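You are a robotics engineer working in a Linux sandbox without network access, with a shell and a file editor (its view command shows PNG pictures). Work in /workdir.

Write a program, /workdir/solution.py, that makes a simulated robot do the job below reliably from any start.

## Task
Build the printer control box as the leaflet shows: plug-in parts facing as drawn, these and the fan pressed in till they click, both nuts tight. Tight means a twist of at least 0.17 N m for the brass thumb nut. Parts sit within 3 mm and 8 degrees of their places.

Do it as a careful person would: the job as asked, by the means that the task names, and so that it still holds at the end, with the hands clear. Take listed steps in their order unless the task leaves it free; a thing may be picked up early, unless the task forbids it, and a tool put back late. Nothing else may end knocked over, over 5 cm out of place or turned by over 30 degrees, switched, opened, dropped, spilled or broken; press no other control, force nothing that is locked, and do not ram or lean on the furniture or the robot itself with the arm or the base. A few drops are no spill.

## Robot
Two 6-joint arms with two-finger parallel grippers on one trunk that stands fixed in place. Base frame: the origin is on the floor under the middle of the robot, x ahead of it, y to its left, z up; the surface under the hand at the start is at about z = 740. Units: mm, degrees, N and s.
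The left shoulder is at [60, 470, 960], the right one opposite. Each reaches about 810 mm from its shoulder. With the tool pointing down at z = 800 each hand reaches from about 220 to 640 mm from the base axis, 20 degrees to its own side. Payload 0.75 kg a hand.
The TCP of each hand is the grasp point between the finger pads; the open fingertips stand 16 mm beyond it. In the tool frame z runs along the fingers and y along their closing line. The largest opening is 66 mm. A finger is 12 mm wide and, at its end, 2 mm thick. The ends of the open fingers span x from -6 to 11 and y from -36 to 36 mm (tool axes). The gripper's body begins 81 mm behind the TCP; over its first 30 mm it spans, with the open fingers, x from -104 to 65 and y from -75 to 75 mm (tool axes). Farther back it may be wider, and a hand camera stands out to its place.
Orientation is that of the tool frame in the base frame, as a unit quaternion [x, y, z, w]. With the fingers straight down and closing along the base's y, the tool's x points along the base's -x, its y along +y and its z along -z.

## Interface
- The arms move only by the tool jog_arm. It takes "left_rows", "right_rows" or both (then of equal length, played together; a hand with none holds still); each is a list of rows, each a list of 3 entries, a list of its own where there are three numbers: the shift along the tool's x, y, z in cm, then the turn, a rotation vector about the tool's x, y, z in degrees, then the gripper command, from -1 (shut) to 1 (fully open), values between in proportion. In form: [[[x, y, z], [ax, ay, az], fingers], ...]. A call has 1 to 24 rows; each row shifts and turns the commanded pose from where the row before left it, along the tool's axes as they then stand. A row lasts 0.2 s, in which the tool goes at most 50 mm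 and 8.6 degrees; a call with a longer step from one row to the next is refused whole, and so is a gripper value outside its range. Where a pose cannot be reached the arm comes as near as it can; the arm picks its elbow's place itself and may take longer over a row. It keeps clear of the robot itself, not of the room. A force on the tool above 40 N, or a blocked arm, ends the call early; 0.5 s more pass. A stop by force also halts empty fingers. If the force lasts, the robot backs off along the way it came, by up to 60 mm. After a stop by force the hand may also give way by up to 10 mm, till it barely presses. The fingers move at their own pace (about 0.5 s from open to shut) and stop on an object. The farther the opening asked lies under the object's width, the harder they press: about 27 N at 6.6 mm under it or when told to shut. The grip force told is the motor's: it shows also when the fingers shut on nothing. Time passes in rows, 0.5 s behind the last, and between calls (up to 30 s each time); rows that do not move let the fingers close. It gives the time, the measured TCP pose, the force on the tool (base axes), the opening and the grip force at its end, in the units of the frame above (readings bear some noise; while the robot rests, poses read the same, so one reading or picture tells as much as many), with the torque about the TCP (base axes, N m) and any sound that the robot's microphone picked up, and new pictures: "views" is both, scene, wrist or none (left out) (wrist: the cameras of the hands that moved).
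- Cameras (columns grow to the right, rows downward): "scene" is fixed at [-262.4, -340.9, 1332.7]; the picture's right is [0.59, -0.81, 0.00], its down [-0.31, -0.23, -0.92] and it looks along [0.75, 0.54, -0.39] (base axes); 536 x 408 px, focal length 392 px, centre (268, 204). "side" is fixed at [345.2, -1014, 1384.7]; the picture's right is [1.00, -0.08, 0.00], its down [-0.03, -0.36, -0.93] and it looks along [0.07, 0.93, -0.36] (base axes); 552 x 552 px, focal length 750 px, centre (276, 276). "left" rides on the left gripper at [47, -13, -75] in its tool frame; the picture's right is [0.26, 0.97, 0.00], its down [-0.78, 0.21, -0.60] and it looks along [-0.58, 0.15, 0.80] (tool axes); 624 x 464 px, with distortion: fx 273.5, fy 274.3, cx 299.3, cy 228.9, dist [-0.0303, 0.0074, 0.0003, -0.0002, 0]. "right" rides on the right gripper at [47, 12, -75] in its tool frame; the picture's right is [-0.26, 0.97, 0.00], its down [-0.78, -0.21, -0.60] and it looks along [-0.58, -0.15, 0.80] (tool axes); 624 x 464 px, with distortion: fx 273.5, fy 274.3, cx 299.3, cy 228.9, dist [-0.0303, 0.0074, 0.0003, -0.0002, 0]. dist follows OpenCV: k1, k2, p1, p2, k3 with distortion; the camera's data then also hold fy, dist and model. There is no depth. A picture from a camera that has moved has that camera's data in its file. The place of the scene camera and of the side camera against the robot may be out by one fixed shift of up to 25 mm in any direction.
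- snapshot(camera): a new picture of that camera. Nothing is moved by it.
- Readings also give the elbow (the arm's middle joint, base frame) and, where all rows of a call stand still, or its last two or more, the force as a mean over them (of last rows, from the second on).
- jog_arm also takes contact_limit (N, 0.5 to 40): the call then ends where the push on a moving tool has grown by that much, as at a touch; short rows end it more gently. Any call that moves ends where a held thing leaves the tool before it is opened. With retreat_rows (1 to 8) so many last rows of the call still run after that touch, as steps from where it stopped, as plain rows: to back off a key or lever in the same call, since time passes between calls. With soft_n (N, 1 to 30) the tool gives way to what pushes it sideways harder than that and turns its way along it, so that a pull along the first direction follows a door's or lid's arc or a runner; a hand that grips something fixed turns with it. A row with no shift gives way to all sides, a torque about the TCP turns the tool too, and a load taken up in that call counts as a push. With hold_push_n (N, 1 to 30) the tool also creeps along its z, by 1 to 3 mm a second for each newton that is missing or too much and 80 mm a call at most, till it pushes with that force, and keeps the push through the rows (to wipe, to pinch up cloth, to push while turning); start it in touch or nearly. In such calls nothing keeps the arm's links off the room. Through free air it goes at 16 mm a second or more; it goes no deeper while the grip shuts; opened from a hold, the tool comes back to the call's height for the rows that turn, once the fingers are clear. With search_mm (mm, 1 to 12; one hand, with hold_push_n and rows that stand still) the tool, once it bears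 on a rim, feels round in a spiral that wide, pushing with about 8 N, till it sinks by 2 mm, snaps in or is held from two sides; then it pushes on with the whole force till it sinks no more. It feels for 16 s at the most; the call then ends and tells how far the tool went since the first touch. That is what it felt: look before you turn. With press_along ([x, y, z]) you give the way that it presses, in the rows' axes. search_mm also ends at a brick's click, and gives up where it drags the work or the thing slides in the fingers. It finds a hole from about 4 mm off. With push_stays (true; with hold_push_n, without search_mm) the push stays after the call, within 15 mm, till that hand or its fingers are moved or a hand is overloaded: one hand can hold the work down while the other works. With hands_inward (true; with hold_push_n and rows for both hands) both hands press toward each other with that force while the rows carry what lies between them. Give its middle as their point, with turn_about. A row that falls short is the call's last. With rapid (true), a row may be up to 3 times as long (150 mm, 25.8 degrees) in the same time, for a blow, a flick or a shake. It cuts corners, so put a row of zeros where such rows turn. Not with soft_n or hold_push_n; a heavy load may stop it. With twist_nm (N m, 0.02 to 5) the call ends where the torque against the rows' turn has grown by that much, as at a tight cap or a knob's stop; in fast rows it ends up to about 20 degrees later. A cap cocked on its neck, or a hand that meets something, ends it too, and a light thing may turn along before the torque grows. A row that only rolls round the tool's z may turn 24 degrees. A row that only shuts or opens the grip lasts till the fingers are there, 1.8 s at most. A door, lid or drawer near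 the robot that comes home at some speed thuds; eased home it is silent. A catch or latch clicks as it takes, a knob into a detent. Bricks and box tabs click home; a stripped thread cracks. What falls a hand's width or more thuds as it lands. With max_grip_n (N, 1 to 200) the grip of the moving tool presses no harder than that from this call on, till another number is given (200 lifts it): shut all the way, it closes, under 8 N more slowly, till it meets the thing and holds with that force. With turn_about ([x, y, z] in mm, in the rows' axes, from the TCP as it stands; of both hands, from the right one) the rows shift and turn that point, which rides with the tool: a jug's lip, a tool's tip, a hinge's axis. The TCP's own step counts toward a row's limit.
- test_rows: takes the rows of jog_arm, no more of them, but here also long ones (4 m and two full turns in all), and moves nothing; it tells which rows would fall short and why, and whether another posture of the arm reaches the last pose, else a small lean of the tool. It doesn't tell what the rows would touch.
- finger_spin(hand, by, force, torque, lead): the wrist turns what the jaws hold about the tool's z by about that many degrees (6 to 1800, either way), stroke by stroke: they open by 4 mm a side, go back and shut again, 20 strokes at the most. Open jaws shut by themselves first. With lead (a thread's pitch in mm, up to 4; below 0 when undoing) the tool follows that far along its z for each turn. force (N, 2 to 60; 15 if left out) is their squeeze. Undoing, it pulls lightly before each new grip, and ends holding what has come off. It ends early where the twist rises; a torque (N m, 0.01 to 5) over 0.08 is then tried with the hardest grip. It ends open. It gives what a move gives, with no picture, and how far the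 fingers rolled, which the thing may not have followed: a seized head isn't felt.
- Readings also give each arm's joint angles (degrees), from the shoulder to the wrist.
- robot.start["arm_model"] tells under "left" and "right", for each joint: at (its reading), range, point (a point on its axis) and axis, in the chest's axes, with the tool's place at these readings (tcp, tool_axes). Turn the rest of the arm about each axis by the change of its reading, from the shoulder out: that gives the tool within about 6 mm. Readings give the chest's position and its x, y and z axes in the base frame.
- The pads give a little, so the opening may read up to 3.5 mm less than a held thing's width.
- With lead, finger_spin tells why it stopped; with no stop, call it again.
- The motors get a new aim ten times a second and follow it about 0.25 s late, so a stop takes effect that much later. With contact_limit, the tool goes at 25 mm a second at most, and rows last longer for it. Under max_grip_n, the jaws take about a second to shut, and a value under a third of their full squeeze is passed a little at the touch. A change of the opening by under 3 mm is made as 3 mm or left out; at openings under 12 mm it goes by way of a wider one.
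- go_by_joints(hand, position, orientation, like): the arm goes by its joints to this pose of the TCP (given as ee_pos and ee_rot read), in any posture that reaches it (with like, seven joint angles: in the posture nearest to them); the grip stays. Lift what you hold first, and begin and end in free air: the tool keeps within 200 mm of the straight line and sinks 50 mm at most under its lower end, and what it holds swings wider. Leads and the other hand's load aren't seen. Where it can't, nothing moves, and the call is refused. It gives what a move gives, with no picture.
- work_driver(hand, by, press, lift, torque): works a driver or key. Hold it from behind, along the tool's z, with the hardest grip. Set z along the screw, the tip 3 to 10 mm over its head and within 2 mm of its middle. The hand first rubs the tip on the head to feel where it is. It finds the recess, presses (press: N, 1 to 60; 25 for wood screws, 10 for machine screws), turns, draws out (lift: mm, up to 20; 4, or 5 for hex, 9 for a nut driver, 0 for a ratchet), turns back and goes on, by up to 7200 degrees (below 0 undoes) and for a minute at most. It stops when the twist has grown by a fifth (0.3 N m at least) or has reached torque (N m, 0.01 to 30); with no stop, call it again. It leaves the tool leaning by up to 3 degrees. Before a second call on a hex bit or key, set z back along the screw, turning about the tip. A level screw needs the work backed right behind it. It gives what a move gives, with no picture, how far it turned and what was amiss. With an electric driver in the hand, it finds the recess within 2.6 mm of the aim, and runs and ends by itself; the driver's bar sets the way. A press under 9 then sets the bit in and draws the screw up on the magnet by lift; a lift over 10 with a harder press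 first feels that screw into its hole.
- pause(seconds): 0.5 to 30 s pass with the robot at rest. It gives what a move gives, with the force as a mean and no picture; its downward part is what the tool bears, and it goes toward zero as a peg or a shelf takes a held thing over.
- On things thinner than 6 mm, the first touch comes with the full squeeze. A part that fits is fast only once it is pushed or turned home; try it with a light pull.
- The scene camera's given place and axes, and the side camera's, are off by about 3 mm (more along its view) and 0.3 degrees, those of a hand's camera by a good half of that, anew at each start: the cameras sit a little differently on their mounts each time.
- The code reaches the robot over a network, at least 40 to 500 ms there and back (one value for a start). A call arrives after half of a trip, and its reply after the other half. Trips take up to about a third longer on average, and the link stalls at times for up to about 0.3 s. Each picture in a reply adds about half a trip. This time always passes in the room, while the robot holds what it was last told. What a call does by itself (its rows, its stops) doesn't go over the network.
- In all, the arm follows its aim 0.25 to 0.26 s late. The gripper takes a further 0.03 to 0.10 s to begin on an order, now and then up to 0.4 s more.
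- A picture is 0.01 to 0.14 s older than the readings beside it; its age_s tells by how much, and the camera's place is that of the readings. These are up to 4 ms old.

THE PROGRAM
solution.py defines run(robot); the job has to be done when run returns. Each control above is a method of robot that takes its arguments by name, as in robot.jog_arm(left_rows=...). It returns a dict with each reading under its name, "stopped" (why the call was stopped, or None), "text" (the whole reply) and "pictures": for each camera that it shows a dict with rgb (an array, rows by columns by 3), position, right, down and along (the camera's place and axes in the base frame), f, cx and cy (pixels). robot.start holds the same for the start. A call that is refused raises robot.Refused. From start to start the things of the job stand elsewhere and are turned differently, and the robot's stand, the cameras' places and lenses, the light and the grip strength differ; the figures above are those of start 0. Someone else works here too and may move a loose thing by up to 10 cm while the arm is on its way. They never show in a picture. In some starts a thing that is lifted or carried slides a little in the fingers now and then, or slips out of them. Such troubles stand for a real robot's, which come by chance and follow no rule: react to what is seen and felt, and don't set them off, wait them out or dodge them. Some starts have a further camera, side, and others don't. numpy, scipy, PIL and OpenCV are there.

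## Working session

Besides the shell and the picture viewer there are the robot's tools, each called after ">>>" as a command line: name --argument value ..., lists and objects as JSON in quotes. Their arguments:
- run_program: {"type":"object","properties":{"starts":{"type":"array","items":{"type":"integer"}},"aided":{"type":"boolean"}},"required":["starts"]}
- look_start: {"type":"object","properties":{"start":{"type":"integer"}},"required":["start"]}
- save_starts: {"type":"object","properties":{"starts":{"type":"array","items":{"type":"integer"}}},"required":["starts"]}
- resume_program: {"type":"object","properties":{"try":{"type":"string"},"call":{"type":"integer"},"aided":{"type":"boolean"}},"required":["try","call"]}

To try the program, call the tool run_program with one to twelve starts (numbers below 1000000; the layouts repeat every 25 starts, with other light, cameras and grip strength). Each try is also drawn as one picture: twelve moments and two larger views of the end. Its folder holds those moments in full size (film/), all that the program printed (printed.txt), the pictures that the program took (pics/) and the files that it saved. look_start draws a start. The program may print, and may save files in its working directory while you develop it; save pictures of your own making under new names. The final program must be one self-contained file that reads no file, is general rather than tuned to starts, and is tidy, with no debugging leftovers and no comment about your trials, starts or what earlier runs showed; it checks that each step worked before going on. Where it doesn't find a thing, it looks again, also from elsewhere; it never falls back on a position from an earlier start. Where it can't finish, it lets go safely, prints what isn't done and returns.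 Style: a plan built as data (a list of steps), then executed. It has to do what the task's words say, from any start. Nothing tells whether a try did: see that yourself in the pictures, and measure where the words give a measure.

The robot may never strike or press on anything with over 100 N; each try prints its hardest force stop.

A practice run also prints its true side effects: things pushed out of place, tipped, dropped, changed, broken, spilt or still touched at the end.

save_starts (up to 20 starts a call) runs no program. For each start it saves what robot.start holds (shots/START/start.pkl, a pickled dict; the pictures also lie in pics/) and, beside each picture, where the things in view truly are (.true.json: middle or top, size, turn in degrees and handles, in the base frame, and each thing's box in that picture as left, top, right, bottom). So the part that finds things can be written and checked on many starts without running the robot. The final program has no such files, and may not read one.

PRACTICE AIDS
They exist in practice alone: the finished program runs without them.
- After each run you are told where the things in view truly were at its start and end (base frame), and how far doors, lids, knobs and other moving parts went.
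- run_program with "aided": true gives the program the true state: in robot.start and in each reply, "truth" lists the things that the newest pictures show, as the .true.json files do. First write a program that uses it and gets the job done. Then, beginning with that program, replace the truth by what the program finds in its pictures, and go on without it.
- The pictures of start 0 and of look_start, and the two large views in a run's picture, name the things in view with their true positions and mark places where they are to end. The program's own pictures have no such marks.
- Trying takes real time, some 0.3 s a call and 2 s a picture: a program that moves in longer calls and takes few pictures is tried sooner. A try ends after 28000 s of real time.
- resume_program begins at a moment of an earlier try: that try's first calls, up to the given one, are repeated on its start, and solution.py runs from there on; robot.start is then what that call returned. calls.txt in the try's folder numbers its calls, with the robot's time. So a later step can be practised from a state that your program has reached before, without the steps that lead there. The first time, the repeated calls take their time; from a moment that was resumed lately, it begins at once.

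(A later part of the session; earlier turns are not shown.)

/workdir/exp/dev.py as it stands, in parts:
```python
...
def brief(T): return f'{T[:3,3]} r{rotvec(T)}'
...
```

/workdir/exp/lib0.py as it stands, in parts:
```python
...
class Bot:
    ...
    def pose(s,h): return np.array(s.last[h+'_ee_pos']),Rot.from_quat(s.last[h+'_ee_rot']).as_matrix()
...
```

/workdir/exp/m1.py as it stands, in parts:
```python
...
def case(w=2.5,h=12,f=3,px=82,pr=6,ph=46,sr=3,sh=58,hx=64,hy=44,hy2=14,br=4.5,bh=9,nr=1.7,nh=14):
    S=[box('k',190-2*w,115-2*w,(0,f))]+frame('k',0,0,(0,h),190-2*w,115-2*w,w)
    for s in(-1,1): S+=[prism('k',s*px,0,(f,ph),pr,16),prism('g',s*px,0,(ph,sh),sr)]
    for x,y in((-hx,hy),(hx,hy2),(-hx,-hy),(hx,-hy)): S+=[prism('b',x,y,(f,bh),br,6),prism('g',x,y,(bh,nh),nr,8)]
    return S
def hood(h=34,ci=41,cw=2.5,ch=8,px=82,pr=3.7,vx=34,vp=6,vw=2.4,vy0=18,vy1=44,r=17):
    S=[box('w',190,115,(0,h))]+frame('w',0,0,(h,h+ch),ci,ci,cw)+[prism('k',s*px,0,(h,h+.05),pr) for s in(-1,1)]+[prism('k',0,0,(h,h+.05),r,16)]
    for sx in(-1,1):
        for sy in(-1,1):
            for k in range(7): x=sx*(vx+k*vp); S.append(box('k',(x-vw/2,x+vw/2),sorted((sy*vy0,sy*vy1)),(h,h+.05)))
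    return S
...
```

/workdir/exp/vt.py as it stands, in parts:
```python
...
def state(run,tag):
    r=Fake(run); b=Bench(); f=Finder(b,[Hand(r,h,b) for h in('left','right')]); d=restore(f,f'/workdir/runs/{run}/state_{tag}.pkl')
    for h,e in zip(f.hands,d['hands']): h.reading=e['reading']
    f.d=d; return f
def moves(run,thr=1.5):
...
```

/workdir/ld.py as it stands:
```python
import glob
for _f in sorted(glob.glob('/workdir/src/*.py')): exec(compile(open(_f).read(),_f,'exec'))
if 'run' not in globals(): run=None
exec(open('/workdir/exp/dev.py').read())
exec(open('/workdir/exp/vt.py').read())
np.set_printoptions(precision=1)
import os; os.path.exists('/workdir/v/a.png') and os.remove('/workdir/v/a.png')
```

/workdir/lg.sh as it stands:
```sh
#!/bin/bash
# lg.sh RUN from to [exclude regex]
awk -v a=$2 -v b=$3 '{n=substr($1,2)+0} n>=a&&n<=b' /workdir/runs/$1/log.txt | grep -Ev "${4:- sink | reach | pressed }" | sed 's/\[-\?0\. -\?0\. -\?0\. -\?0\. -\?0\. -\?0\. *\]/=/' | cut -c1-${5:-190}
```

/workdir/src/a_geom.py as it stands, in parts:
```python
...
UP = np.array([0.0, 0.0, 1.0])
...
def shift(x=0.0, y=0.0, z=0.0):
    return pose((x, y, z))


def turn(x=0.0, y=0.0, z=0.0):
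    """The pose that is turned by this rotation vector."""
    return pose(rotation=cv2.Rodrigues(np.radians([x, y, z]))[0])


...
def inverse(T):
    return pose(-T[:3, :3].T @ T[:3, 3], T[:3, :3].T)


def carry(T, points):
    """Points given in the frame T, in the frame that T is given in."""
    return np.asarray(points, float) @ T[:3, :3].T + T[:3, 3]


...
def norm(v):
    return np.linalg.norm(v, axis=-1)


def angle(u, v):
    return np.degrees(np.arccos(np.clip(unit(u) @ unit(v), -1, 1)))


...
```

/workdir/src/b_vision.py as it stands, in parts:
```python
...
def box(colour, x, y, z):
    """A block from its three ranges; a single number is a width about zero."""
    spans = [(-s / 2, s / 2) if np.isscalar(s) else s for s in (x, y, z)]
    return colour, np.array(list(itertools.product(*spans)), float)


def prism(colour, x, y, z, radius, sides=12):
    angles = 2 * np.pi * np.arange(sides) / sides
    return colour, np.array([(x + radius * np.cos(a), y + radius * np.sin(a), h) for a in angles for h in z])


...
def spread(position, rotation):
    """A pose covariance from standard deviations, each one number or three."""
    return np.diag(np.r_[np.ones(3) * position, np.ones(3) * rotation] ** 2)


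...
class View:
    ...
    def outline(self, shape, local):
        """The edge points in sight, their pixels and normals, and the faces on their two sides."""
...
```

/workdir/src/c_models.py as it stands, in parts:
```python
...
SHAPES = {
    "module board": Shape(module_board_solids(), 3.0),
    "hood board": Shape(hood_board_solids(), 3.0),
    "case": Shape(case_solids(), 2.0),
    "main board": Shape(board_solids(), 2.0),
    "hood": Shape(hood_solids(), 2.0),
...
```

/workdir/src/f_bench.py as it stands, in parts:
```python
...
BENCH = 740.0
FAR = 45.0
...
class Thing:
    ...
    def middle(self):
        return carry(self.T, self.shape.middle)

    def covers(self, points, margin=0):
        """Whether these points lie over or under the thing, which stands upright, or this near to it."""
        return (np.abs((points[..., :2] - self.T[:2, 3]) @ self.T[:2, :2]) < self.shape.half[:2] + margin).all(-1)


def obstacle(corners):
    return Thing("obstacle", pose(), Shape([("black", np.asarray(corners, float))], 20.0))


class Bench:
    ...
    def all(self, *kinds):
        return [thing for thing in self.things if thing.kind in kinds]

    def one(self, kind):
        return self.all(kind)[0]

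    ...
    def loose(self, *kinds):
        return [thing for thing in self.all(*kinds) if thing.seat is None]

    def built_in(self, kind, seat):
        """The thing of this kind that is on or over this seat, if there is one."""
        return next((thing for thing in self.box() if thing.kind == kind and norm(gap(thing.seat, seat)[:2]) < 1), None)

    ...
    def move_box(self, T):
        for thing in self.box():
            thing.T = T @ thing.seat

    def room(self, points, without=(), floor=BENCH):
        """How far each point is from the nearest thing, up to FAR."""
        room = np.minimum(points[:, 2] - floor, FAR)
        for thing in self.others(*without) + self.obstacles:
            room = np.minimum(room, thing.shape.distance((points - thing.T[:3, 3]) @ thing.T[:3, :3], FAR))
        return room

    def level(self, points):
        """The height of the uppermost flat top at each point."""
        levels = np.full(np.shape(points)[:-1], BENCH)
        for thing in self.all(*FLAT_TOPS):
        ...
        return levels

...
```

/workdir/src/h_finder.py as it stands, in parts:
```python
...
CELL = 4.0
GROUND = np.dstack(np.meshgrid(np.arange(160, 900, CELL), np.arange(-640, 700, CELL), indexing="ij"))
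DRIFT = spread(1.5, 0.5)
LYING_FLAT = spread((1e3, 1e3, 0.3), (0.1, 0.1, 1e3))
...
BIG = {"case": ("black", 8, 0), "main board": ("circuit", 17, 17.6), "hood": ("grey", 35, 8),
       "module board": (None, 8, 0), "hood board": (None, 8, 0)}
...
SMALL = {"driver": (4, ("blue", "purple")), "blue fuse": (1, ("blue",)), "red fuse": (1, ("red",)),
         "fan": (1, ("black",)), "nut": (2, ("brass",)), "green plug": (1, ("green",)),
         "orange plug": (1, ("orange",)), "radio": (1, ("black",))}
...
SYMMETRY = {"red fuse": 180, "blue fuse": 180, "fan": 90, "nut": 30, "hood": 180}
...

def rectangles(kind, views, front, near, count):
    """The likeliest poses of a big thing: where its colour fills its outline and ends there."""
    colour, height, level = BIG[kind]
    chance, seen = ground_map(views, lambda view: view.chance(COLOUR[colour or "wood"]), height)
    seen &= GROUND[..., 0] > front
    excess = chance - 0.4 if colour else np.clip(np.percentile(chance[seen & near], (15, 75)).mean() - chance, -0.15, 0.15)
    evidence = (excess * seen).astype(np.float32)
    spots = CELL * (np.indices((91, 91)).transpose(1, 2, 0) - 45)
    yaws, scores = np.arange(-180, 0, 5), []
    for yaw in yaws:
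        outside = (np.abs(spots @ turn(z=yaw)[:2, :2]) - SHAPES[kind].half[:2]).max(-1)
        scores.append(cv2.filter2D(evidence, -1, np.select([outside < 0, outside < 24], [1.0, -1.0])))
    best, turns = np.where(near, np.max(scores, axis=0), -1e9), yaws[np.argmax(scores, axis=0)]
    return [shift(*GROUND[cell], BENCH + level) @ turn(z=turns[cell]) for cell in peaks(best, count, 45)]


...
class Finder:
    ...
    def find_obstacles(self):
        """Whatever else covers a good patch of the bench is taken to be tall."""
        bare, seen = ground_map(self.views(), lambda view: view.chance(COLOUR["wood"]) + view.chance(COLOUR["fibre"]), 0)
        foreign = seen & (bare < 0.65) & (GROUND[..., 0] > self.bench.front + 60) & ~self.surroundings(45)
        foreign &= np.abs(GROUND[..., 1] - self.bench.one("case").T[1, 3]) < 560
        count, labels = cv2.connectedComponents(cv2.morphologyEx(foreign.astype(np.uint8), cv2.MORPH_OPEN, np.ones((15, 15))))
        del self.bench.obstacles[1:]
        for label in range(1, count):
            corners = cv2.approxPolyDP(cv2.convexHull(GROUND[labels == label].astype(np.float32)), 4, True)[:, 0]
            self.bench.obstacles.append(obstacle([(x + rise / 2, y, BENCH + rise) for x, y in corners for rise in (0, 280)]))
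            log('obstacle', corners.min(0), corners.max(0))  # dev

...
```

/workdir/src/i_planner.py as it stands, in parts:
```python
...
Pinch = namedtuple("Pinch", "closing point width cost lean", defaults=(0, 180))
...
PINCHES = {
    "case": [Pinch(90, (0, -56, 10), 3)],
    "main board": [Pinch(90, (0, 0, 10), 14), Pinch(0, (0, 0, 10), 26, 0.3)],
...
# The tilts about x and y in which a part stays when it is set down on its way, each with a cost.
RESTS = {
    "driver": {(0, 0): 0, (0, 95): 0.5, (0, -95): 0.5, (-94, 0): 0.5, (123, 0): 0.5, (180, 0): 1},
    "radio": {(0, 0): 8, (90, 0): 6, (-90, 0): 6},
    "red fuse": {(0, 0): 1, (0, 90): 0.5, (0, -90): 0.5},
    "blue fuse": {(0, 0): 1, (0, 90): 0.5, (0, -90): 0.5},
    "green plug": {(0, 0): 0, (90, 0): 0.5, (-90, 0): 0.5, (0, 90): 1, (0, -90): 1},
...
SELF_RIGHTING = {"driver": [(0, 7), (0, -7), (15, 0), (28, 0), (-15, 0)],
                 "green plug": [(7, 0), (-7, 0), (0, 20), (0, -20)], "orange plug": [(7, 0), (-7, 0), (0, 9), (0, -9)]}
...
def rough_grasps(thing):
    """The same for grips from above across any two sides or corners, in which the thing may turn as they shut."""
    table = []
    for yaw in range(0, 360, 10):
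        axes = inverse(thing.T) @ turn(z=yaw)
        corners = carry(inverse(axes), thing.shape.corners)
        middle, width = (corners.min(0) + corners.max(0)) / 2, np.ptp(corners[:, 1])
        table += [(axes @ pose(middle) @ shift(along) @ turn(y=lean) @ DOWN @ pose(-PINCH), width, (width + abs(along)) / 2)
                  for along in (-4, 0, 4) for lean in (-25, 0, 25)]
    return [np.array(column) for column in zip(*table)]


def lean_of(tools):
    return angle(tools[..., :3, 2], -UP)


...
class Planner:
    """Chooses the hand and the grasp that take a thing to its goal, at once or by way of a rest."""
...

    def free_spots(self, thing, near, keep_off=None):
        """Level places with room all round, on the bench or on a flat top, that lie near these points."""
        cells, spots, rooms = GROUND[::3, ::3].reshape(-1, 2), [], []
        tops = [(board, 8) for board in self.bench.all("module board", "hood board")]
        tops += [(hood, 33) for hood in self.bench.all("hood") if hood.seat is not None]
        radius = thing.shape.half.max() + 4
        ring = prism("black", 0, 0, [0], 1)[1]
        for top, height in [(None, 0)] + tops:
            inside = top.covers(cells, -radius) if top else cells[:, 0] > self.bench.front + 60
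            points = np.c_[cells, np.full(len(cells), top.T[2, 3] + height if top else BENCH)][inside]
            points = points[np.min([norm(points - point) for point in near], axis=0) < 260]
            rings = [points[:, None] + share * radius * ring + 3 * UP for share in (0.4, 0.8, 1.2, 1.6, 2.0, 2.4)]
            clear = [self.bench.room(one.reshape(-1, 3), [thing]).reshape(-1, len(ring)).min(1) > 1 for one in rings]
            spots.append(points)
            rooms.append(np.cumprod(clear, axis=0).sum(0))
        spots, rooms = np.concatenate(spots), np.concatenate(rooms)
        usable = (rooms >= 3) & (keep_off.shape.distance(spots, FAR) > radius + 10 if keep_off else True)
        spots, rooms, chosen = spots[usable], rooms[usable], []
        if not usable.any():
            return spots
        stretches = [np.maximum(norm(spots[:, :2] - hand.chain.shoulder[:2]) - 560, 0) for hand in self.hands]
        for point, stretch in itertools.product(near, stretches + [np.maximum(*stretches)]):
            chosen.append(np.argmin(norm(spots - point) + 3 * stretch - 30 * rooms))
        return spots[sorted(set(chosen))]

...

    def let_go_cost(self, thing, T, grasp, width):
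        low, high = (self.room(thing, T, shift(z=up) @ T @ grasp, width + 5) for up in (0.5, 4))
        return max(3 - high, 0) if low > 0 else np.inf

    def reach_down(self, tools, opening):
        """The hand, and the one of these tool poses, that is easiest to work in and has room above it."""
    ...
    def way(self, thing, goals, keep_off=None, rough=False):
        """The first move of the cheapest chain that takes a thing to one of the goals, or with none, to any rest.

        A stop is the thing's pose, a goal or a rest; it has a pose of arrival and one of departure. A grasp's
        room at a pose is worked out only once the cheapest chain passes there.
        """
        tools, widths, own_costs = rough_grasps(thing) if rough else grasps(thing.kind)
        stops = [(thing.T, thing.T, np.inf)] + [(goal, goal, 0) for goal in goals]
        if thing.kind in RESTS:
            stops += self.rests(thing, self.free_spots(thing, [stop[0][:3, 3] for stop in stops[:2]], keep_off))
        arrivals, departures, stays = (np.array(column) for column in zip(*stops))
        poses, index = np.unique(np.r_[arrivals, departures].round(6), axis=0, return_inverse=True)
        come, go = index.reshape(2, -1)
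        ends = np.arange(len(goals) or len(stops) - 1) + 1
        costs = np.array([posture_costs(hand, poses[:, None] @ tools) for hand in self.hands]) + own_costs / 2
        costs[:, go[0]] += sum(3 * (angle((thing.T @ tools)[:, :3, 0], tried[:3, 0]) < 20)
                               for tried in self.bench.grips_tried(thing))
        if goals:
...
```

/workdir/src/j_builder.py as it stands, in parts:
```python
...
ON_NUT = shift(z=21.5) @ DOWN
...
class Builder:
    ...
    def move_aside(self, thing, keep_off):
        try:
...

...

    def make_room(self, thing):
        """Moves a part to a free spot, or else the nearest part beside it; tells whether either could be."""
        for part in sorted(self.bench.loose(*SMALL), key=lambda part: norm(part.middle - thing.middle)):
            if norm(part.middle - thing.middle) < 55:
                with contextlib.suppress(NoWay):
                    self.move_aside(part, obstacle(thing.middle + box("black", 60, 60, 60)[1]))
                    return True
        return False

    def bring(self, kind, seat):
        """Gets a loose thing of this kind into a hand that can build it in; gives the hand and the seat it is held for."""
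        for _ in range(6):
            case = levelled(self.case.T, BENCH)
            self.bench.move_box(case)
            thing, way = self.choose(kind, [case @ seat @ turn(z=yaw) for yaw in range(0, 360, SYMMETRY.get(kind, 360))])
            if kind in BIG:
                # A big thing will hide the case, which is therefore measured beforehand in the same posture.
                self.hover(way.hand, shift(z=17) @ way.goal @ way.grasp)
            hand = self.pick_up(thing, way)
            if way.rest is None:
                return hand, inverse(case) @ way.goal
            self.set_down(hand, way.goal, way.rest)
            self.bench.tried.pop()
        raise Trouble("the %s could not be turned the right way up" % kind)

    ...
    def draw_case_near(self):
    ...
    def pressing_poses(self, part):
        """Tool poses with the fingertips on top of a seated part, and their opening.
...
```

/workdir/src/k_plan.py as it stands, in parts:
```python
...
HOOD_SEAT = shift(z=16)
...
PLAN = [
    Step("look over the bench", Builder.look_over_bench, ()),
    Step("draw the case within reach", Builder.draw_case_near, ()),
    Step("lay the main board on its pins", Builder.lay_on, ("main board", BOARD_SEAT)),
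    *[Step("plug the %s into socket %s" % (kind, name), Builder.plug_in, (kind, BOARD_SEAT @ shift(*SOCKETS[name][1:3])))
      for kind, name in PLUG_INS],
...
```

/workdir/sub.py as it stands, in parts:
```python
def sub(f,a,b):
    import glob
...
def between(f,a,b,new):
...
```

View /workdir/v/a.png

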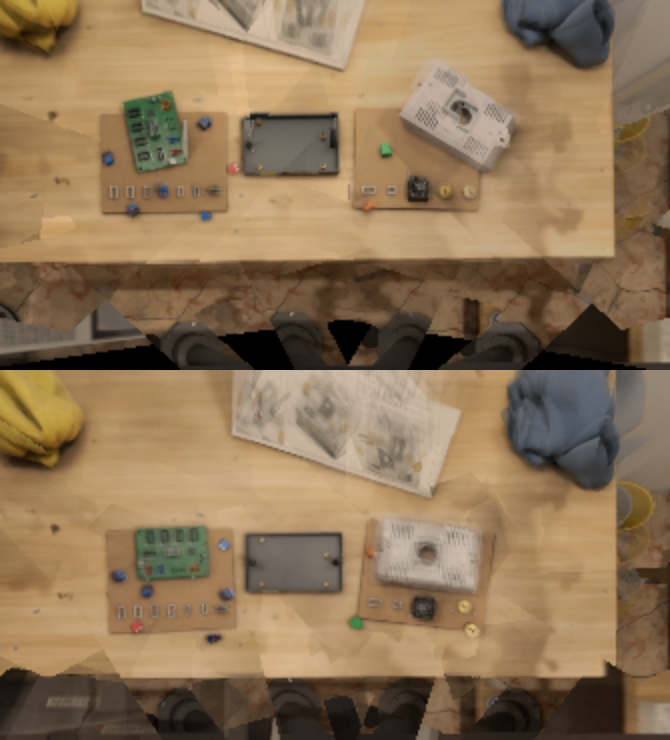

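```bash
cd /workdir && export OMP_NUM_THREADS=1 && cp -r src /tmp/src_028 && cat > /tmp/ed.py <<'E'
exec(open('/workdir/sub.py').read())
sub('h','''def rectangles(kind, views, front, near, count):''','''def beyond_outline(kind, yaw):
    """How far each cell of a square round a big thing lies outside its outline."""
    spots = CELL * (np.indices((91, 91)).transpose(1, 2, 0) - 45)
    return (np.abs(spots @ turn(z=yaw)[:2, :2]) - SHAPES[kind].half[:2]).max(-1)


def rectangles(kind, views, front, near, count):''')
sub('h','''    spots = CELL * (np.indices((91, 91)).transpose(1, 2, 0) - 45)
    yaws, scores = np.arange(-180, 0, 5), []
    for yaw in yaws:
        outside = (np.abs(spots @ turn(z=yaw)[:2, :2]) - SHAPES[kind].half[:2]).max(-1)
''','''    yaws, scores = np.arange(-180, 0, 5), []
    for yaw in yaws:
        outside = beyond_outline(kind, yaw)
''')
sub('h','''DRIFT = spread(1.5, 0.5)''','''BENCH_SIDES = 560.0  # how far the bench reaches, at the least, to either side of the case
DRIFT = spread(1.5, 0.5)''')
sub('h','''self.bench.one("case").T[1, 3]) < 560''','''self.bench.one("case").T[1, 3]) < BENCH_SIDES''')
between('i','''    def free_spots(self''','''    def let_go_cost''','''    def handiest(self, spots, near, bonus=0):
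        """Those of the spots that lie nearest to these points, within easy reach of either hand or of both."""
        stretches = [np.maximum(norm(spots[:, :2] - hand.chain.shoulder[:2]) - 560, 0) for hand in self.hands]
        return spots[sorted({np.argmin(norm(spots - point) + 3 * stretch - bonus) for point in near if len(spots)
                             for stretch in stretches + [np.maximum(*stretches)]})]

    def free_spots(self, thing, near, keep_off):
        """Level places with room all round for a small part, on the bench or on a flat top."""
        cells, spots, rooms = GROUND[::3, ::3].reshape(-1, 2), [], []
        tops = [(board, 8) for board in self.bench.all("module board", "hood board")]
        tops += [(hood, 33) for hood in self.bench.all("hood") if hood.seat is not None]
        radius = thing.shape.half.max() + 4
        ring = prism("black", 0, 0, [0], 1)[1]
        for top, height in [(None, 0)] + tops:
            inside = top.covers(cells, -radius) if top else cells[:, 0] > self.bench.front + 60
            points = np.c_[cells, np.full(len(cells), top.T[2, 3] + height if top else BENCH)][inside]
            points = points[np.min([norm(points - point) for point in near], axis=0) < 260]
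            rings = [points[:, None] + share * radius * ring + 3 * UP for share in (0.4, 0.8, 1.2, 1.6, 2.0, 2.4)]
            clear = [self.bench.room(one.reshape(-1, 3), [thing]).reshape(-1, len(ring)).min(1) > 1 for one in rings]
            spots.append(points)
            rooms.append(np.cumprod(clear, axis=0).sum(0))
        spots, rooms = np.concatenate(spots), np.concatenate(rooms)
        usable = (rooms >= 3) & (keep_off.shape.distance(spots, FAR) > radius + 10 if keep_off else True)
        return [pose(spot) @ turn(z=yaw) for spot in self.handiest(spots[usable], near, 30 * rooms[usable])
                for yaw in range(0, 360, 30)]

    def free_areas(self, thing, near, keep_off):
        """The same for a big thing, which needs the bare bench but may stand out a little over its front edge."""
        points = np.c_[GROUND.reshape(-1, 2), np.full(GROUND[..., 0].size, BENCH)]
        free = (self.bench.room(points + 6 * UP, [thing], 0) > 7) & (points[:, 0] > self.bench.front - 32)
        free &= np.abs(points[:, 1] - self.bench.one("case").T[1, 3]) < BENCH_SIDES
        free &= keep_off.shape.distance(points, FAR) > 40 if keep_off else True
        free, places = free.reshape(GROUND.shape[:2]).astype(np.uint8), []
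        for yaw in range(0, SYMMETRY.get(thing.kind, 360), 15):
            fits = cv2.erode(free, (beyond_outline(thing.kind, yaw) < 0).astype(np.uint8), borderValue=0)
            places += [pose(spot) @ turn(z=yaw) for spot in self.handiest(points[fits.ravel() > 0], near)]
        return places

    def rests(self, thing, near, keep_off):
        """How a thing can be set down near these points: its pose when let go, its pose at rest, and a cost."""
        def standing(tilt):
            T = turn(*tilt) @ pose(-thing.shape.middle)
            return shift(z=-carry(T, thing.shape.corners)[:, 2].min()) @ T

        choices = [(standing(tilt), standing(tilt), cost) for tilt, cost in RESTS[thing.kind].items()]
        choices += [(standing(tilt), pose(), 1.0) for tilt in SELF_RIGHTING.get(thing.kind, [])]
        places = (self.free_areas if thing.kind in BIG else self.free_spots)(thing, near, keep_off)
        return [(place @ let_go, place @ at_rest, 1.5 + cost + norm(place[:3, 3] - thing.middle) / 400)
                for place in places for let_go, at_rest, cost in choices]

''')
sub('i','''        if thing.kind in RESTS:
            stops += self.rests(thing, self.free_spots(thing, [stop[0][:3, 3] for stop in stops[:2]], keep_off))''','''        if thing.kind in RESTS and thing.seat is None:
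            stops += self.rests(thing, [stop[0][:3, 3] for stop in stops[:2]], keep_off)''')
sub('i','''RESTS = {
''','''RESTS = {
    "main board": {(0, 0): 8},
    "hood": {(0, 0): 8},
''')
sub('i','''for lean in (-25, 0, 25)]''','''for lean in (-50, -38, -25, 0, 25, 38, 50)]''')
between('j','''    def make_room(self''','''    def bring(self''','''    def make_room(self, thing):
        """Moves a part to a free spot, or else the nearest loose thing beside it; tells whether either could be."""
        def distance(other):
            return other.shape.distance(carry(inverse(other.T), thing.middle[None]), FAR)[0]

        for other in sorted(self.bench.loose(*RESTS), key=lambda other: distance(other) + FAR * (other.kind in BIG)):
            if distance(other) < FAR:
                with contextlib.suppress(NoWay):
                    self.move_aside(other, obstacle(thing.middle + box("black", 60, 60, 60)[1]))
                    return True
        return False

''')
sub('j','''            if kind in BIG:
                # A big''','''            if kind in BIG and way.rest is None:
                # A big''')
E
python3 /tmp/ed.py; cat sub.py; cat > exp/n2.py <<'E'
exec(open('/workdir/ld.py').read())
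log=lambda *a: print(*a)
f=state('028_start13',12); P=Planner(f.bench,f.hands); b=f.bench
h=b.one('hood'); case=b.one('case'); t=time.time()
w=P.way(h,[case.T@HOOD_SEAT@turn(z=y) for y in (0,180)]); print(time.time()-t, brief(w.goal))
f=state('028_start15',11); P=Planner(f.bench,f.hands); b=f.bench
p=b.one('orange plug'); ko=obstacle(p.middle + box("black", 60, 60, 60)[1])
for th,r in ((p,False),(p,True),(b.one('hood'),False)):
    try: w=P.way(th,[],ko,r); print(brief(w.goal))
    except NoWay as e: print(e)
E
python3 exp/n2.py; grep -n "def distance" -A16 src/b_vision.py
```

```text
def sub(f,a,b):
    import glob
    f=glob.glob(f'/workdir/src/{f}_*.py')[0] if len(f)==1 else f
    s=open(f).read(); assert s.count(a)==1,(f,a[:60],s.count(a)); open(f,'w').write(s.replace(a,b))
def between(f,a,b,new):
    import glob
    p=glob.glob(f'/workdir/src/{f}_*.py')[0]; s=open(p).read(); i=s.index(a); j=s.index(b,i); open(p,'w').write(s[:i]+new+s[j:])
way hood 4 14.087053273278213 [('right', 46, 21, 19, [404, -80, 740], 0), ('left', 46, 24, 25, [448, 117, 755], 0)] 4
0.13176703453063965 [404. -80. 740.] r[ 0.  0. 90.]
no hand could get a grip on the orange plug
way orange plug 89 16.396853423161378 [('left', 21, 49, 40, [437, 68, 746], 90)] 218
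[437.4  68.  746.1] r[69.3 69.3 69.3]
way hood 0 9.999671808437942 [('right', 46, 0, 0, [524, -356, 740], 0)] 2
[ 524. -356.  740.] r[0. 0. 0.]
79:    def distance(self, points, far):
80-        """How far at least each point is from the shape (below zero: inside), up to `far`."""
81-        distances = np.full(len(points), float(far))
82-        near = np.flatnonzero((np.abs(points - self.middle) < self.half + far).all(1))
83-        if len(near):
84-            heights = self.normals @ points[near].T - np.sum(self.normals * self.anchors, axis=1)[:, None]
85-            distances[near] = np.min([faces.max(0) for faces in np.split(heights, self.first_faces[1:])], axis=0)
86-        return np.minimum(distances, far)
87-
88-
89-def box(colour, x, y, z):
90-    """A block from its three ranges; a single number is a width about zero."""
91-    spans = [(-s / 2, s / 2) if np.isscalar(s) else s for s in (x, y, z)]
92-    return colour, np.array(list(itertools.product(*spans)), float)
93-
94-
95-def prism(colour, x, y, z, radius, sides=12):
```

```bash
cd /workdir && export OMP_NUM_THREADS=1 && cat > exp/plansim.py <<'E'
exec(open('/workdir/ld.py').read())
LINES=[]
log=lambda *a: LINES.append(' '.join(str(x) for x in a))
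RUNS={}
for p in sorted(glob.glob('/workdir/runs/02[2-9]_start*/state_1.pkl')+glob.glob('/workdir/runs/03*_start*/state_1.pkl')):
    run=p.split('/')[-2]; RUNS[int(run.split('start')[1])%25]=run
class Fake(Builder):
    def __init__(s,f):
        s.bench,s.hands,s.finder=f.bench,f.hands,f; s.planner=Planner(f.bench,f.hands); s.moves=[]
        f.find_parts=lambda *a:None; f.find_again=lambda *a:None
    def pick_up(s,thing,way):
        h=way.hand; h.held,h.way=thing,way; s.bench.tried.append(thing.T@way.grasp); s.moves.append((thing.kind,h.name[0],int(lean_of(thing.T@way.grasp)),int(lean_of(way.goal@way.grasp)),way.rest is not None)); return h
    def set_down(s,h,goal,rest): h.held.T=rest; h.held=None
    def hover(s,h,t): return t
    def slide_box(s,handle,offset):
        s.planner.way(handle,[pose(offset)@handle.T]); s.bench.move_box(pose(offset)@s.case.T)
    def lay_on(s,kind,seat):
        h,seat=s.bring(kind,seat); t=h.held; t.seat=seat; t.T=s.case.T@seat; h.held=None
        return t
    def plug_in(s,kind,seat):
        t=s.lay_on(kind,seat); s.planner.reach_down(*s.pressing_poses(t))
    def screw_tight(s,seat):
        nut=s.bench.built_in('nut',seat); s.planner.reach_down(np.array([nut.T @ turn(z=yaw) @ ON_NUT for yaw in range(0, 360, 30)]), 38)
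    def clear_hands(s): pass
def sim(k,x,y,seed=None):
    f=state(RUNS[k],1); f.shots=[]; b=f.bench; c=b.one('case'); c.seat=pose()
    D=shift(x-c.T[0,3],y-c.T[1,3],0) if x else pose()
    for t in b.things+b.obstacles[1:]: t.T=D@t.T
    b.front+=D[0,3]; note=''
    if seed is not None:
        rng=np.random.default_rng(seed); L=[t for t in b.loose(*SMALL,'hood','main board') if t.kind!='radio']
        for t in rng.choice(L,5,replace=False):
            T0=t.T
            for _ in range(50):
                t.T=shift(*rng.uniform(-70,70,2),0)@T0@pose(t.shape.middle)@pose(-t.shape.middle)
                lv=b.level(carry(t.T,t.shape.corners)) if t.kind in SMALL else np.array([748.])
                if np.ptp(lv)>0 or lv.max()>750: continue
                if t.kind in SMALL: t.T=shift(z=lv.max()-carry(t.T,t.shape.corners)[:,2].min())@t.T
                if b.room(carry(t.T,t.shape.points)+[0,0,1.5+6*(t.kind in BIG)],[t],0).min()>0.5 and t.middle[0]>b.front+40: break
            else: t.T=T0
    B=Fake(f); B.case_home=c.T[:3,3]; out=[]; t0=time.time()
    for n,step in enumerate(PLAN[1:],1):
        b.tried.clear()
        try: getattr(B,step.action.__name__)(*step.details)
        except Trouble as e:
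            kind=step.details[0] if step.details and isinstance(step.details[0],str) else None
            out.append(f'FAIL s{n} {e} '+str([(t.middle.astype(int).tolist(),int(angle(t.T[:3,2],UP))) for t in b.loose(kind)]))
            for t in b.loose(kind)[:1]: t.seat=step.details[1]; t.T=c.T@t.seat
    print(k,(x,y),seed,'moves',len(B.moves),[m for m in B.moves if m[0] in BIG and m[4]],'steep',sum(max(m[2:4])>47 for m in B.moves),out,int(time.time()-t0),'s',flush=True)
    return B
if __name__=='__main__':
    for k,x,y,seed in eval(sys.argv[1]): sim(k,x,y,seed)
E
(timeout 560 python3 exp/plansim.py '[(k,610,160,None) for k in RUNS]' > /tmp/ps1.txt 2>&1 &) ; timeout 560 python3 exp/plansim.py '[(k,610,55,None) for k in RUNS]' > /tmp/ps2.txt 2>&1; cat /tmp/ps1.txt /tmp/ps2.txt | cut -c1-400
```

```text
Traceback (most recent call last):
  File "/workdir/exp/plansim.py", line 52, in <module>
    for k,x,y,seed in eval(sys.argv[1]): sim(k,x,y,seed)
                                         ~~~^^^^^^^^^^^^
  File "/workdir/exp/plansim.py", line 26, in sim
    f=state(RUNS[k],1); f.shots=[]; b=f.bench; c=b.one('case'); c.seat=pose()
  File "<string>", line 146, in state
  File "/workdir/exp/plansim.py", line 9, in __init__
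    s.bench,s.hands,s.finder=f.bench,f.hands,f; s.planner=Planner(f.bench,f.hands); s.moves=[]
                             ^^^^^^^
AttributeError: 'str' object has no attribute 'bench'
Traceback (most recent call last):
  File "/workdir/exp/plansim.py", line 52, in <module>
    for k,x,y,seed in eval(sys.argv[1]): sim(k,x,y,seed)
                                         ~~~^^^^^^^^^^^^
  File "/workdir/exp/plansim.py", line 26, in sim
    f=state(RUNS[k],1); f.shots=[]; b=f.bench; c=b.one('case'); c.seat=pose()
  File "<string>", line 146, in state
  File "/workdir/exp/plansim.py", line 9, in __init__
    s.bench,s.hands,s.finder=f.bench,f.hands,f; s.planner=Planner(f.bench,f.hands); s.moves=[]
                             ^^^^^^^
AttributeError: 'str' object has no attribute 'bench'
```

```bash
cd /workdir && export OMP_NUM_THREADS=1 && sed -i 's/class Fake(Builder)/class Dry(Builder)/; s/B=Fake(f)/B=Dry(f)/' exp/plansim.py
(timeout 560 python3 exp/plansim.py '[(k,610,160,None) for k in RUNS]' > /tmp/ps1.txt 2>&1 &) ; timeout 560 python3 exp/plansim.py '[(k,610,55,None) for k in RUNS]' > /tmp/ps2.txt 2>&1; cat /tmp/ps1.txt /tmp/ps2.txt | cut -c1-400
```

```text
10 (610, 160) None moves 31 [('hood', 'r', 39, 39, True), ('hood', 'r', 0, 0, True)] steep 6 [] 18 s
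0 (610, 160) None moves 28 [('hood', 'r', 20, 19, True)] steep 8 ['FAIL s10 no hand could get a grip on the green plug [([634, 25, 754], 91)]', 'FAIL s11 no hand could get a grip on the orange plug [([603, 1, 754], 90)]'] 25 s
Traceback (most recent call last):
  File "/workdir/exp/plansim.py", line 52, in <module>
    for k,x,y,seed in eval(sys.argv[1]): sim(k,x,y,seed)
                                         ~~~^^^^^^^^^^^^
  File "/workdir/exp/plansim.py", line 44, in sim
    try: getattr(B,step.action.__name__)(*step.details)
         ~~~~~~~~~~~~~~~~~~~~~~~~~~~~~~~^^^^^^^^^^^^^^^
  File "/workdir/src/j_builder.py", line 456, in put_box_back
    self.slide_box(self.box_top, (self.case_home - self.case.T[:3, 3]) * (1, 1, 0))
    ~~~~~~~~~~~~~~^^^^^^^^^^^^^^^^^^^^^^^^^^^^^^^^^^^^^^^^^^^^^^^^^^^^^^^^^^^^^^^^^
  File "/workdir/exp/plansim.py", line 16, in slide_box
    s.planner.way(handle,[pose(offset)@handle.T]); s.bench.move_box(pose(offset)@s.case.T)
    ~~~~~~~~~~~~~^^^^^^^^^^^^^^^^^^^^^^^^^^^^^^^^
  File "/workdir/src/i_planner.py", line 227, in way
    return Way(self.hands[h], *checked[go[0], k][1:], widths[k], thing.T, arrivals[stop],
TypeError: Way.__new__() missing 2 required positional arguments: 'goal' and 'rest'
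```

```bash
cd /workdir && export OMP_NUM_THREADS=1 && cat /tmp/ps1.txt | cut -c1-300; cat > exp/n5.py <<'E'
exec(open('/workdir/exp/plansim.py').read().split("if __name__")[0])
for x,y in ((560,60),(560,10),(610,110),(610,85),(610,55),(610,10),(660,160),(660,110),(660,60)):
    f=state(RUNS[10],1); f.shots=[]; b=f.bench; c=b.one('case'); c.seat=pose()
    D=shift(x-c.T[0,3],y-c.T[1,3],0)
    for t in b.things+b.obstacles[1:]: t.T=D@t.T
    b.front+=D[0,3]; B=Dry(f); LINES.clear()
    try: B.draw_case_near(); print(x,y,LINES[-1])
    except Trouble as e: print(x,y,e)
E
python3 exp/n5.py
```

```text
10 (610, 160) None moves 31 [('hood', 'r', 39, 39, True), ('hood', 'r', 0, 0, True)] steep 6 [] 18 s
0 (610, 160) None moves 28 [('hood', 'r', 20, 19, True)] steep 8 ['FAIL s10 no hand could get a grip on the green plug [([634, 25, 754], 91)]', 'FAIL s11 no hand could get a grip on the orange plug [([603, 1, 754], 90)]'] 25 s
560 60 way case 0 1.1232123242002259 [('left', 3, 10, 10, [399, 60, 740], 0)] 6
560 10 no hand could get a grip on the case
610 110 no hand could get a grip on the case
610 85 no hand could get a grip on the case
610 55 no hand could get a grip on the case
610 10 no hand could get a grip on the case
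660 160 no hand could get a grip on the case
660 110 no hand could get a grip on the case
660 60 no hand could get a grip on the case
```

```bash
cd /workdir && export OMP_NUM_THREADS=1 && pkill -f plansim; cat > /tmp/ed.py <<'E'
exec(open('/workdir/sub.py').read())
sub('i','''    "case": [Pinch(90, (0, -56, 10), 3)],''','''    "case": [Pinch(90, (0, -56, 10), 3), *[Pinch(90, (x, -56, 10), 3, 2) for x in (-40, 40)],
             *[Pinch(0, (x, -25, 10), 3, 5) for x in (-93.5, 93.5)]],''')
E
python3 /tmp/ed.py; python3 exp/n5.py;  cat /tmp/ps1.txt | cut -c1-300
```

```text
560 60 way case 0 1.1232123242002259 [('left', 3, 10, 10, [399, 60, 740], 0)] 6
560 10 way case 0 3.4320028421871456 [('left', 3, 10, 10, [399, 10, 740], 0)] 14
610 110 way case 0 2.68004194349115 [('left', 3, 10, 10, [449, 110, 740], 0)] 16
610 85 way case 0 3.237508239246438 [('left', 3, 10, 10, [449, 85, 740], 0)] 12
610 55 way case 0 6.292306270747258 [('left', 3, 10, 10, [449, 55, 740], 0)] 26
610 10 no hand could get a grip on the case
660 160 way case 0 6.059220530928755 [('left', 3, 10, 10, [499, 160, 740], 0)] 18
660 110 no hand could get a grip on the case
660 60 no hand could get a grip on the case
10 (610, 160) None moves 31 [('hood', 'r', 39, 39, True), ('hood', 'r', 0, 0, True)] steep 6 [] 18 s
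0 (610, 160) None moves 28 [('hood', 'r', 20, 19, True)] steep 8 ['FAIL s10 no hand could get a grip on the green plug [([634, 25, 754], 91)]', 'FAIL s11 no hand could get a grip on the orange plug [([603, 1, 754], 90)]'] 25 s
2 (610, 160) None moves 32 [('hood', 'r', 49, 50, True), ('hood', 'r', 0, 0, True)] steep 6 [] 22 s
```

```bash
cd /workdir && export OMP_NUM_THREADS=1; (python3 exp/plansim.py '[(k,x,y,None) for x,y in ((610,110),(610,160),(455,55),(455,160),(560,55)) for k in RUNS]' > /tmp/ps1.txt 2>&1 &) ; python3 sm.py '028_*' | cut -c1-330
```

```text
## 028_start12
#263 s3 driver w1 #285STOP:the held thing left the tool; the comma #285TRB:left hand met something on its way; #299TRB:driver slipped out of fingers; snap pht
#402 s5 driver w2 w1 e-4.8 r-0.1 r-0.0 e-2.9 r-0.4 r-0.6 e-2.2 r-0.0 r-0.3 e2.1 snap
#537 s6 driver w2 w1 e3.7 phf #657TRB:driver did not click; snap pht
#732 s8 red w1 #760TRB:red fuse slipped out of fingers; w2 w1 e0.7 snap
#849 s9 blue w1 #931TRB:blue fuse was not gripped; w1 #948STOP:force #1019TRB:blue fuse slipped out of fingers; w1 w2 w1 e0.8 snap
#1346 s12 hood w1 SLID e14.2
#1400 s13 nut w2 w1 SLID e4.0
#1648 s15 nut w2 w1 SLID e4.4
#1860 s17 fan w2 SLID w1 #1916STOP:the held thing left the tool; the comma thud#1916 #1916TRB:left arm was stopped on its way; #1932TRB:fan slipped out of fingers; w4 SLID w3 w2 w1 e6.6 snap [#2101 53min]
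## 028_start13
#737 s8 red w3 w2 w1 #822TRB:red fuse was not where it had been; w3 w2 w1 e0.2 r4.9 snap pht
#1320 s12 hood #1330TRB:no hand could get a grip on hood; #1344TRB:no hand could get a grip on hood; #1358TRB:no hand could get a grip on hood; #1372TRB:no hand could get a grip on hood; #1386TRB:no hand could get a grip on hood; #1400TRB:no hand could get a grip on hood; #1414TRB:no hand could get a grip on hood; #1428TRB:no ha
## 028_start14
#669 s9 blue w2 #686TRB:blue fuse was not where it had been; w2 w1 e0.8 snap [#1536 40min]
## 028_start15
#886 s10 green w3 #907TRB:green plug was not where it had been; w2 w1 e0.7 snap
#989 s11 orange #1063TRB:no hand could get a grip on orange plug; #1143TRB:no hand could get a grip on orange plug; #1222TRB:no hand could get a grip on orange plug; #1302TRB:no hand could get a grip on orange plug; #1382TRB:no hand could get a grip on orange plug; #1461TRB:no hand could get a grip on orange plug; #1540TRB:no ha
## 028_start19
#353 s4 driver w2 w1 SLID e0.5 r-0.0 r-0.0 e2.6 snap
#752 s9 blue w3 #762TRB:left hand met something on its way; w3 w2 w1 e1.0 snap
#886 s10 green w2 SLID w1 e2.1 snap
#1104 s12 hood w1 #1125TRB:hood was not where it had been; w1 e14.0 [#1628 41min]
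## 028_start20
#833 s9 blue w2 w1 SLID e0.0 r5.1 snap
#1172 s13 nut w2 #1191STOP:the held thing left the tool; the comma #1191TRB:right arm was stopped on its way; SLID #1205TRB:nut slipped out of fingers; w2 w1 e4.4 [#1748 47min]
## 028_start21
#1066 s11 orange w2 w1 e0.3 r r e-0.2 r r e1.1 snap
#1256 s13 nut w2 #1273TRB:nut was not where it had been; w2 w1 e4.6
#1474 s15 nut w2 #1492TRB:nut was not where it had been; w2 #1514TRB:nut was not where it had been; w2 w1 e4.2 [#1822 46min]
## 028_start44
#863 s10 green w3 w2 SLID w1 e-0.0 r3.2 snap
#1162 s13 nut w2 SLID w1 SLID e4.2
#1353 s15 nut w1 SLID e4.2 [#1608 44min]
```

```bash
cd /workdir && cat runs/027_start14/printed.txt; cat runs/027_start19/printed.txt; wc -l runs/027_start14/calls.txt; sed -n 900,905p runs/027_start14/calls.txt | cut -c1-200; ./lg.sh 028_start14 780 960 'reach|sink|pressed' 220 | head -40
```

```text
Trying again to plug the green plug into socket POWER, as the green plug was not where it had been.
Trying again to plug the green plug into socket POWER, as the green plug was not where it had been.
Trying again to plug the green plug into socket POWER, as the green plug could not be turned the right way up.
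Trying again to plug the green plug into socket POWER, as the green plug could not be turned the right way up.
Trying again to plug the green plug into socket POWER, as the green plug could not be turned the right way up.
Trying again to plug the green plug into socket POWER, as the green plug could not be turned the right way up.
Trying again to plug the green plug into socket POWER, as the green plug could not be turned the right way up.
Stopped, as the green plug could not be turned the right way up. Not done: plug the green plug into socket POWER; plug the orange plug into socket HEAT; put the hood on; set a nut on the left stud; screw the left nut tight; set a nut on the right stud; screw the right nut tight; press the fan into the hood; slide the box back to its place.
Trying again to plug the radio into socket RADIO, as the radio did not click.
Trying again to plug the radio into socket RADIO, as no radio was found.
Trying again to plug the radio into socket RADIO, as the radio was not where it had been.
Trying again to plug the radio into socket RADIO, as no radio was found.
Trying again to plug the radio into socket RADIO, as the radio was not where it had been.
Trying again to plug the radio into socket RADIO, as no radio was found.
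Trying again to plug the radio into socket RADIO, as no radio was found.
Stopped, as no radio was found. Not done: plug the radio into socket RADIO; plug the red fuse into socket 10A; plug the blue fuse into socket 15A; plug the green plug into socket POWER; plug the orange plug into socket HEAT; put the hood on; set a nut on the left stud; screw the left nut tight; set a nut on the right stud; screw the right nut tight; press the fan into the hood; slide the box back to its place.
2064 runs/027_start14/calls.txt
900 1310.5 s go_by_joints
901 1311.4 s go_by_joints
902 1312.6 s pause
903 1312.8 s snapshot
904 1315.7 s jog_arm
905 1316.8 s jog_arm
#781 see green plug 0.82 0.89 [-0.4 0.2 -0.2 -0.3 0. 0.4] 1.13
#785 grip 21 19.80
#790 in hand NEW 0.51 0.68 0.72 [-0.3 -0.1 -0.4 0.1 -0.4 -0.1] 19.80
#794 in hand  0.55 0.59 0.81  19.80
#808 see green plug 0.83 0.93 [0.1 0.9 -1. -0.9 0.9 0. ] 1.24
#808 way green plug 90 3.99 [('left', 21, 39, 50, [399, 8, 748], 0), ('left', 12, 4, 4, [314, 153, 753], 0)] 23
#813 see green plug 0.92 0.88 [-0.4 0.5 0.4 -0.7 0.1 -0. ] -0.36
#817 see green plug 0.95 0.84 [0.2 -0. 0.4 -0.1 -0. 0.1] -0.62
#822 grip 21 19.80
#826 in hand NEW 0.97 0.99 0.85 [-0.3 0.2 -0.2 -0.3 -0.5 -0.2] 19.80
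#830 in hand  0.99 0.98 0.91  19.80
#843 see green plug 0.90 0.87 [0.4 -0.4 0.2 -0.7 2.2 0.4] 0.02
#843 way green plug 0 0.05 [('left', 12, 4, 4, [314, 153, 753], 0)] 2
#848 see green plug 0.80 0.88 [-0. 1.1 0.4 -1.3 0.2 0.8] -0.14
#855 see green plug 0.66 0.88 [-0.4 0.2 -0.2 -0.3 0.3 0.1] 0.20
#861 grip 12 10.80
#866 in hand NEW 0.75 0.87 0.77 [0.1 -0. -0.3 0.7 0.1 -0.1] 10.80
#870 in hand  0.55 0.59 0.56  10.80
#870 box main board 0.65 0.85 [1. 0.2 1.8 -0.3 0.4 0.2]
#873 in hand  0.59 0.65 0.54  10.80
#873 box main board 0.64 0.81 [-0.2 -0.2 -0.1 -0. 0. -0.2]
#877 feeler [0. 0.]
#884 entered green plug 2.93 true [0. 1. 4.9] yaw-1 tilt2 case[349, 159]-90
#887 !! ['heard: snap']
#894 released True [0.1 1. 1.9] yaw-1 tilt2 case[349, 159]-90
#894 == STEP 11 plug the orange plug into socket HEAT
#894 way orange plug 89 4.10 [('right', 12, 44, 44, [292, 32, 740], 0), ('left', 12, 0, 0, [315, 119, 753], 0)] 42
#899 see orange plug 0.85 0.85 [0.3 -1.7 -0.2 -1.7 0.3 -0.8] 0.38
#905 see orange plug 0.81 0.80 [0.8 0. -0.3 0.9 -0.4 0.5] 0.41
#909 grip 12 10.80
#914 in hand NEW 0.80 0.93 0.73 [-0.4 -0. 0. -0.5 -0.2 -0.1] 10.80
#918 in hand  0.96 0.96 0.90  10.80
#931 see orange plug 0.89 0.93 [0.2 2.4 -1.9 -0.7 -0.4 1.6] 1.94
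#931 way orange plug 0 0.00 [('left', 12, 0, 0, [315, 119, 753], 0)] 2
#936 see orange plug 0.91 0.89 [-0.2 -0.5 -0.2 0.7 2. -2.4] 0.39
#941 see orange plug 0.82 0.90 [0.2 0.4 0.7 -0.5 -0.4 0.5] -0.58
#943 grip 12 10.80
#948 in hand NEW 0.82 0.94 0.85 [0. 0.2 0. -0.3 0.7 -0.2] 10.80
#951 in hand  0.79 0.86 0.94  10.80
#951 box main board 0.75 0.87 [-0. 0.3 2.2 -0. 0.5 -0. ]
```

```bash
cd /workdir && ./lg.sh 028_start21 1250 1300 'reach|sink|pressed' 200;  ./lg.sh 028_start21 1470 1540 'reach|sink|pressed' 200; cat lg.sh; cat fv.py
```

```text
#1256 confirm hood 0.83 0.89 [1. 0.9 -0.3 -0. -0.4 -0.1] true [1. 1. 1.] yaw-180 tilt0 case[397, 112]-89
#1256 == STEP 13 set a nut on the left stud
#1256 way nut 15 2.16 [('right', 23, 6, 9, [364, 44, 789], 0), ('left', 23, 0, 0, [398, 199, 795], 0)] 11
#1260 see nut 0.88 0.79 [-1.3 -1.5 -0. -0.1 -1.3 -2.5] 0.11
#1273 search nut [424. -184. 753.] [('nut', 0.77, 0.84, 943)]
#1273 halo 0.01 -0.15
#1273 TROUBLE the nut was not where it had been
#1277 way nut 89 3.83 [('right', 23, 45, 44, [412, 44, 789], 0), ('left', 23, 0, 0, [396, 198, 795], 0)] 24
#1282 see nut 0.82 0.88 [-3. -0.8 -0.6 -2.3 0. 0.4] 0.57
#1289 see nut 0.78 0.84 [0.7 0.3 -0.5 -0.6 -0.2 -0.1] 0.77
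#1291 grip 23.60 22.50
#1296 in hand NEW 0.65 0.78 0.79 [0.1 0.1 0.3 1.1 0. -1.2] 22.50
#1300 in hand  0.76 0.87 0.82 [-0.5 0. 0.9 0.4 -0.2 -1.2] 22.50
#1474 box hood 0.88 0.97 [-0.4 -1. -0.6 -0. -0.4 0.9]
#1474 confirm nut 0.94 0.76 [-0.1 -0.8 0.7 0.2 0.4 -6.2] true [0.9 0.1 0. ] yaw-70 tilt0 case[396, 113]-88
#1474 == STEP 15 set a nut on the right stud
#1474 way nut 15 2.16 [('right', 23, 5, 10, [364, 44, 789], 0), ('left', 23, 0, 0, [403, 33, 795], 0)] 7
#1479 see nut 0.80 0.79 [0.9 -0.6 -0.2 0.2 -3.5 -0.4] 0.48
#1492 search nut [424. -184. 753.] [('nut', 0.8, 0.84, 1007)]
#1492 halo 0.01 0.03
#1492 TROUBLE the nut was not where it had been
#1496 way nut 15 2.19 [('right', 23, 10, 9, [364, 44, 789], 0), ('left', 23, 0, 0, [401, 33, 795], 0)] 15
#1501 see nut 0.89 0.88 [0.4 -0.8 -0.3 -0.8 -0.1 -0.4] 0.33
#1514 search nut [424. -184. 753.] [('nut', 0.84, 0.86, 1073)]
#1514 halo 0.01 0.19
#1514 TROUBLE the nut was not where it had been
#1518 way nut 15 2.21 [('right', 23, 11, 9, [364, 44, 789], 0), ('left', 23, 0, 0, [401, 32, 795], 0)] 15
#1523 see nut 0.87 0.87 [1.7 -0. 0.2 0.4 -0.3 -0.6] -0.16
#1527 see nut 0.91 0.87 [-0.1 -0.1 -0.2 -0.2 -0.3 0.3] 0.15
#1532 grip 23.60 22.30
#1537 in hand NEW 0.85 0.90 0.88 [0.1 -0.1 -0.2 0.1 -0.6 -0.2] 22.30
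#1540 in hand  0.98 1.00 0.85 [0.2 0. -0.1 -0.3 0.4 -0.2] 22.30
#!/bin/bash
# lg.sh RUN from to [exclude regex]
awk -v a=$2 -v b=$3 '{n=substr($1,2)+0} n>=a&&n<=b' /workdir/runs/$1/log.txt | grep -Ev "${4:- sink | reach | pressed }" | sed 's/\[-\?0\. -\?0\. -\?0\. -\?0\. -\?0\. -\?0\. *\]/=/' | cut -c1-${5:-190}
# fv.py cols W scale run:n,n,... : overlays of logged fits
exec(open('/workdir/ld.py').read())
cols,W,s=int(sys.argv[1]),int(sys.argv[2]),float(sys.argv[3]); ims=[]
for spec in sys.argv[4:]:
    r,ns=spec.split(':'); F=fits(r)
    for n in map(int,ns.split(',')):
        n=min((d['n'] for d in F),key=lambda m:abs(m-n)); D=[d for d in F if d['n']==n]; d=D[0]
        ims.append(crop(fview(d),carry(d['T'],SHAPES[d['kind']].middle) if W<400 else carry(d['tool']@d['mount'],(0,0,100)),[(SHAPES[e['kind']],e['T']) for e in D],W,s)); cv2.putText(ims[-1],str(n),(3,14),0,.5,(255,0,0),2)
show(ims,cols)
```

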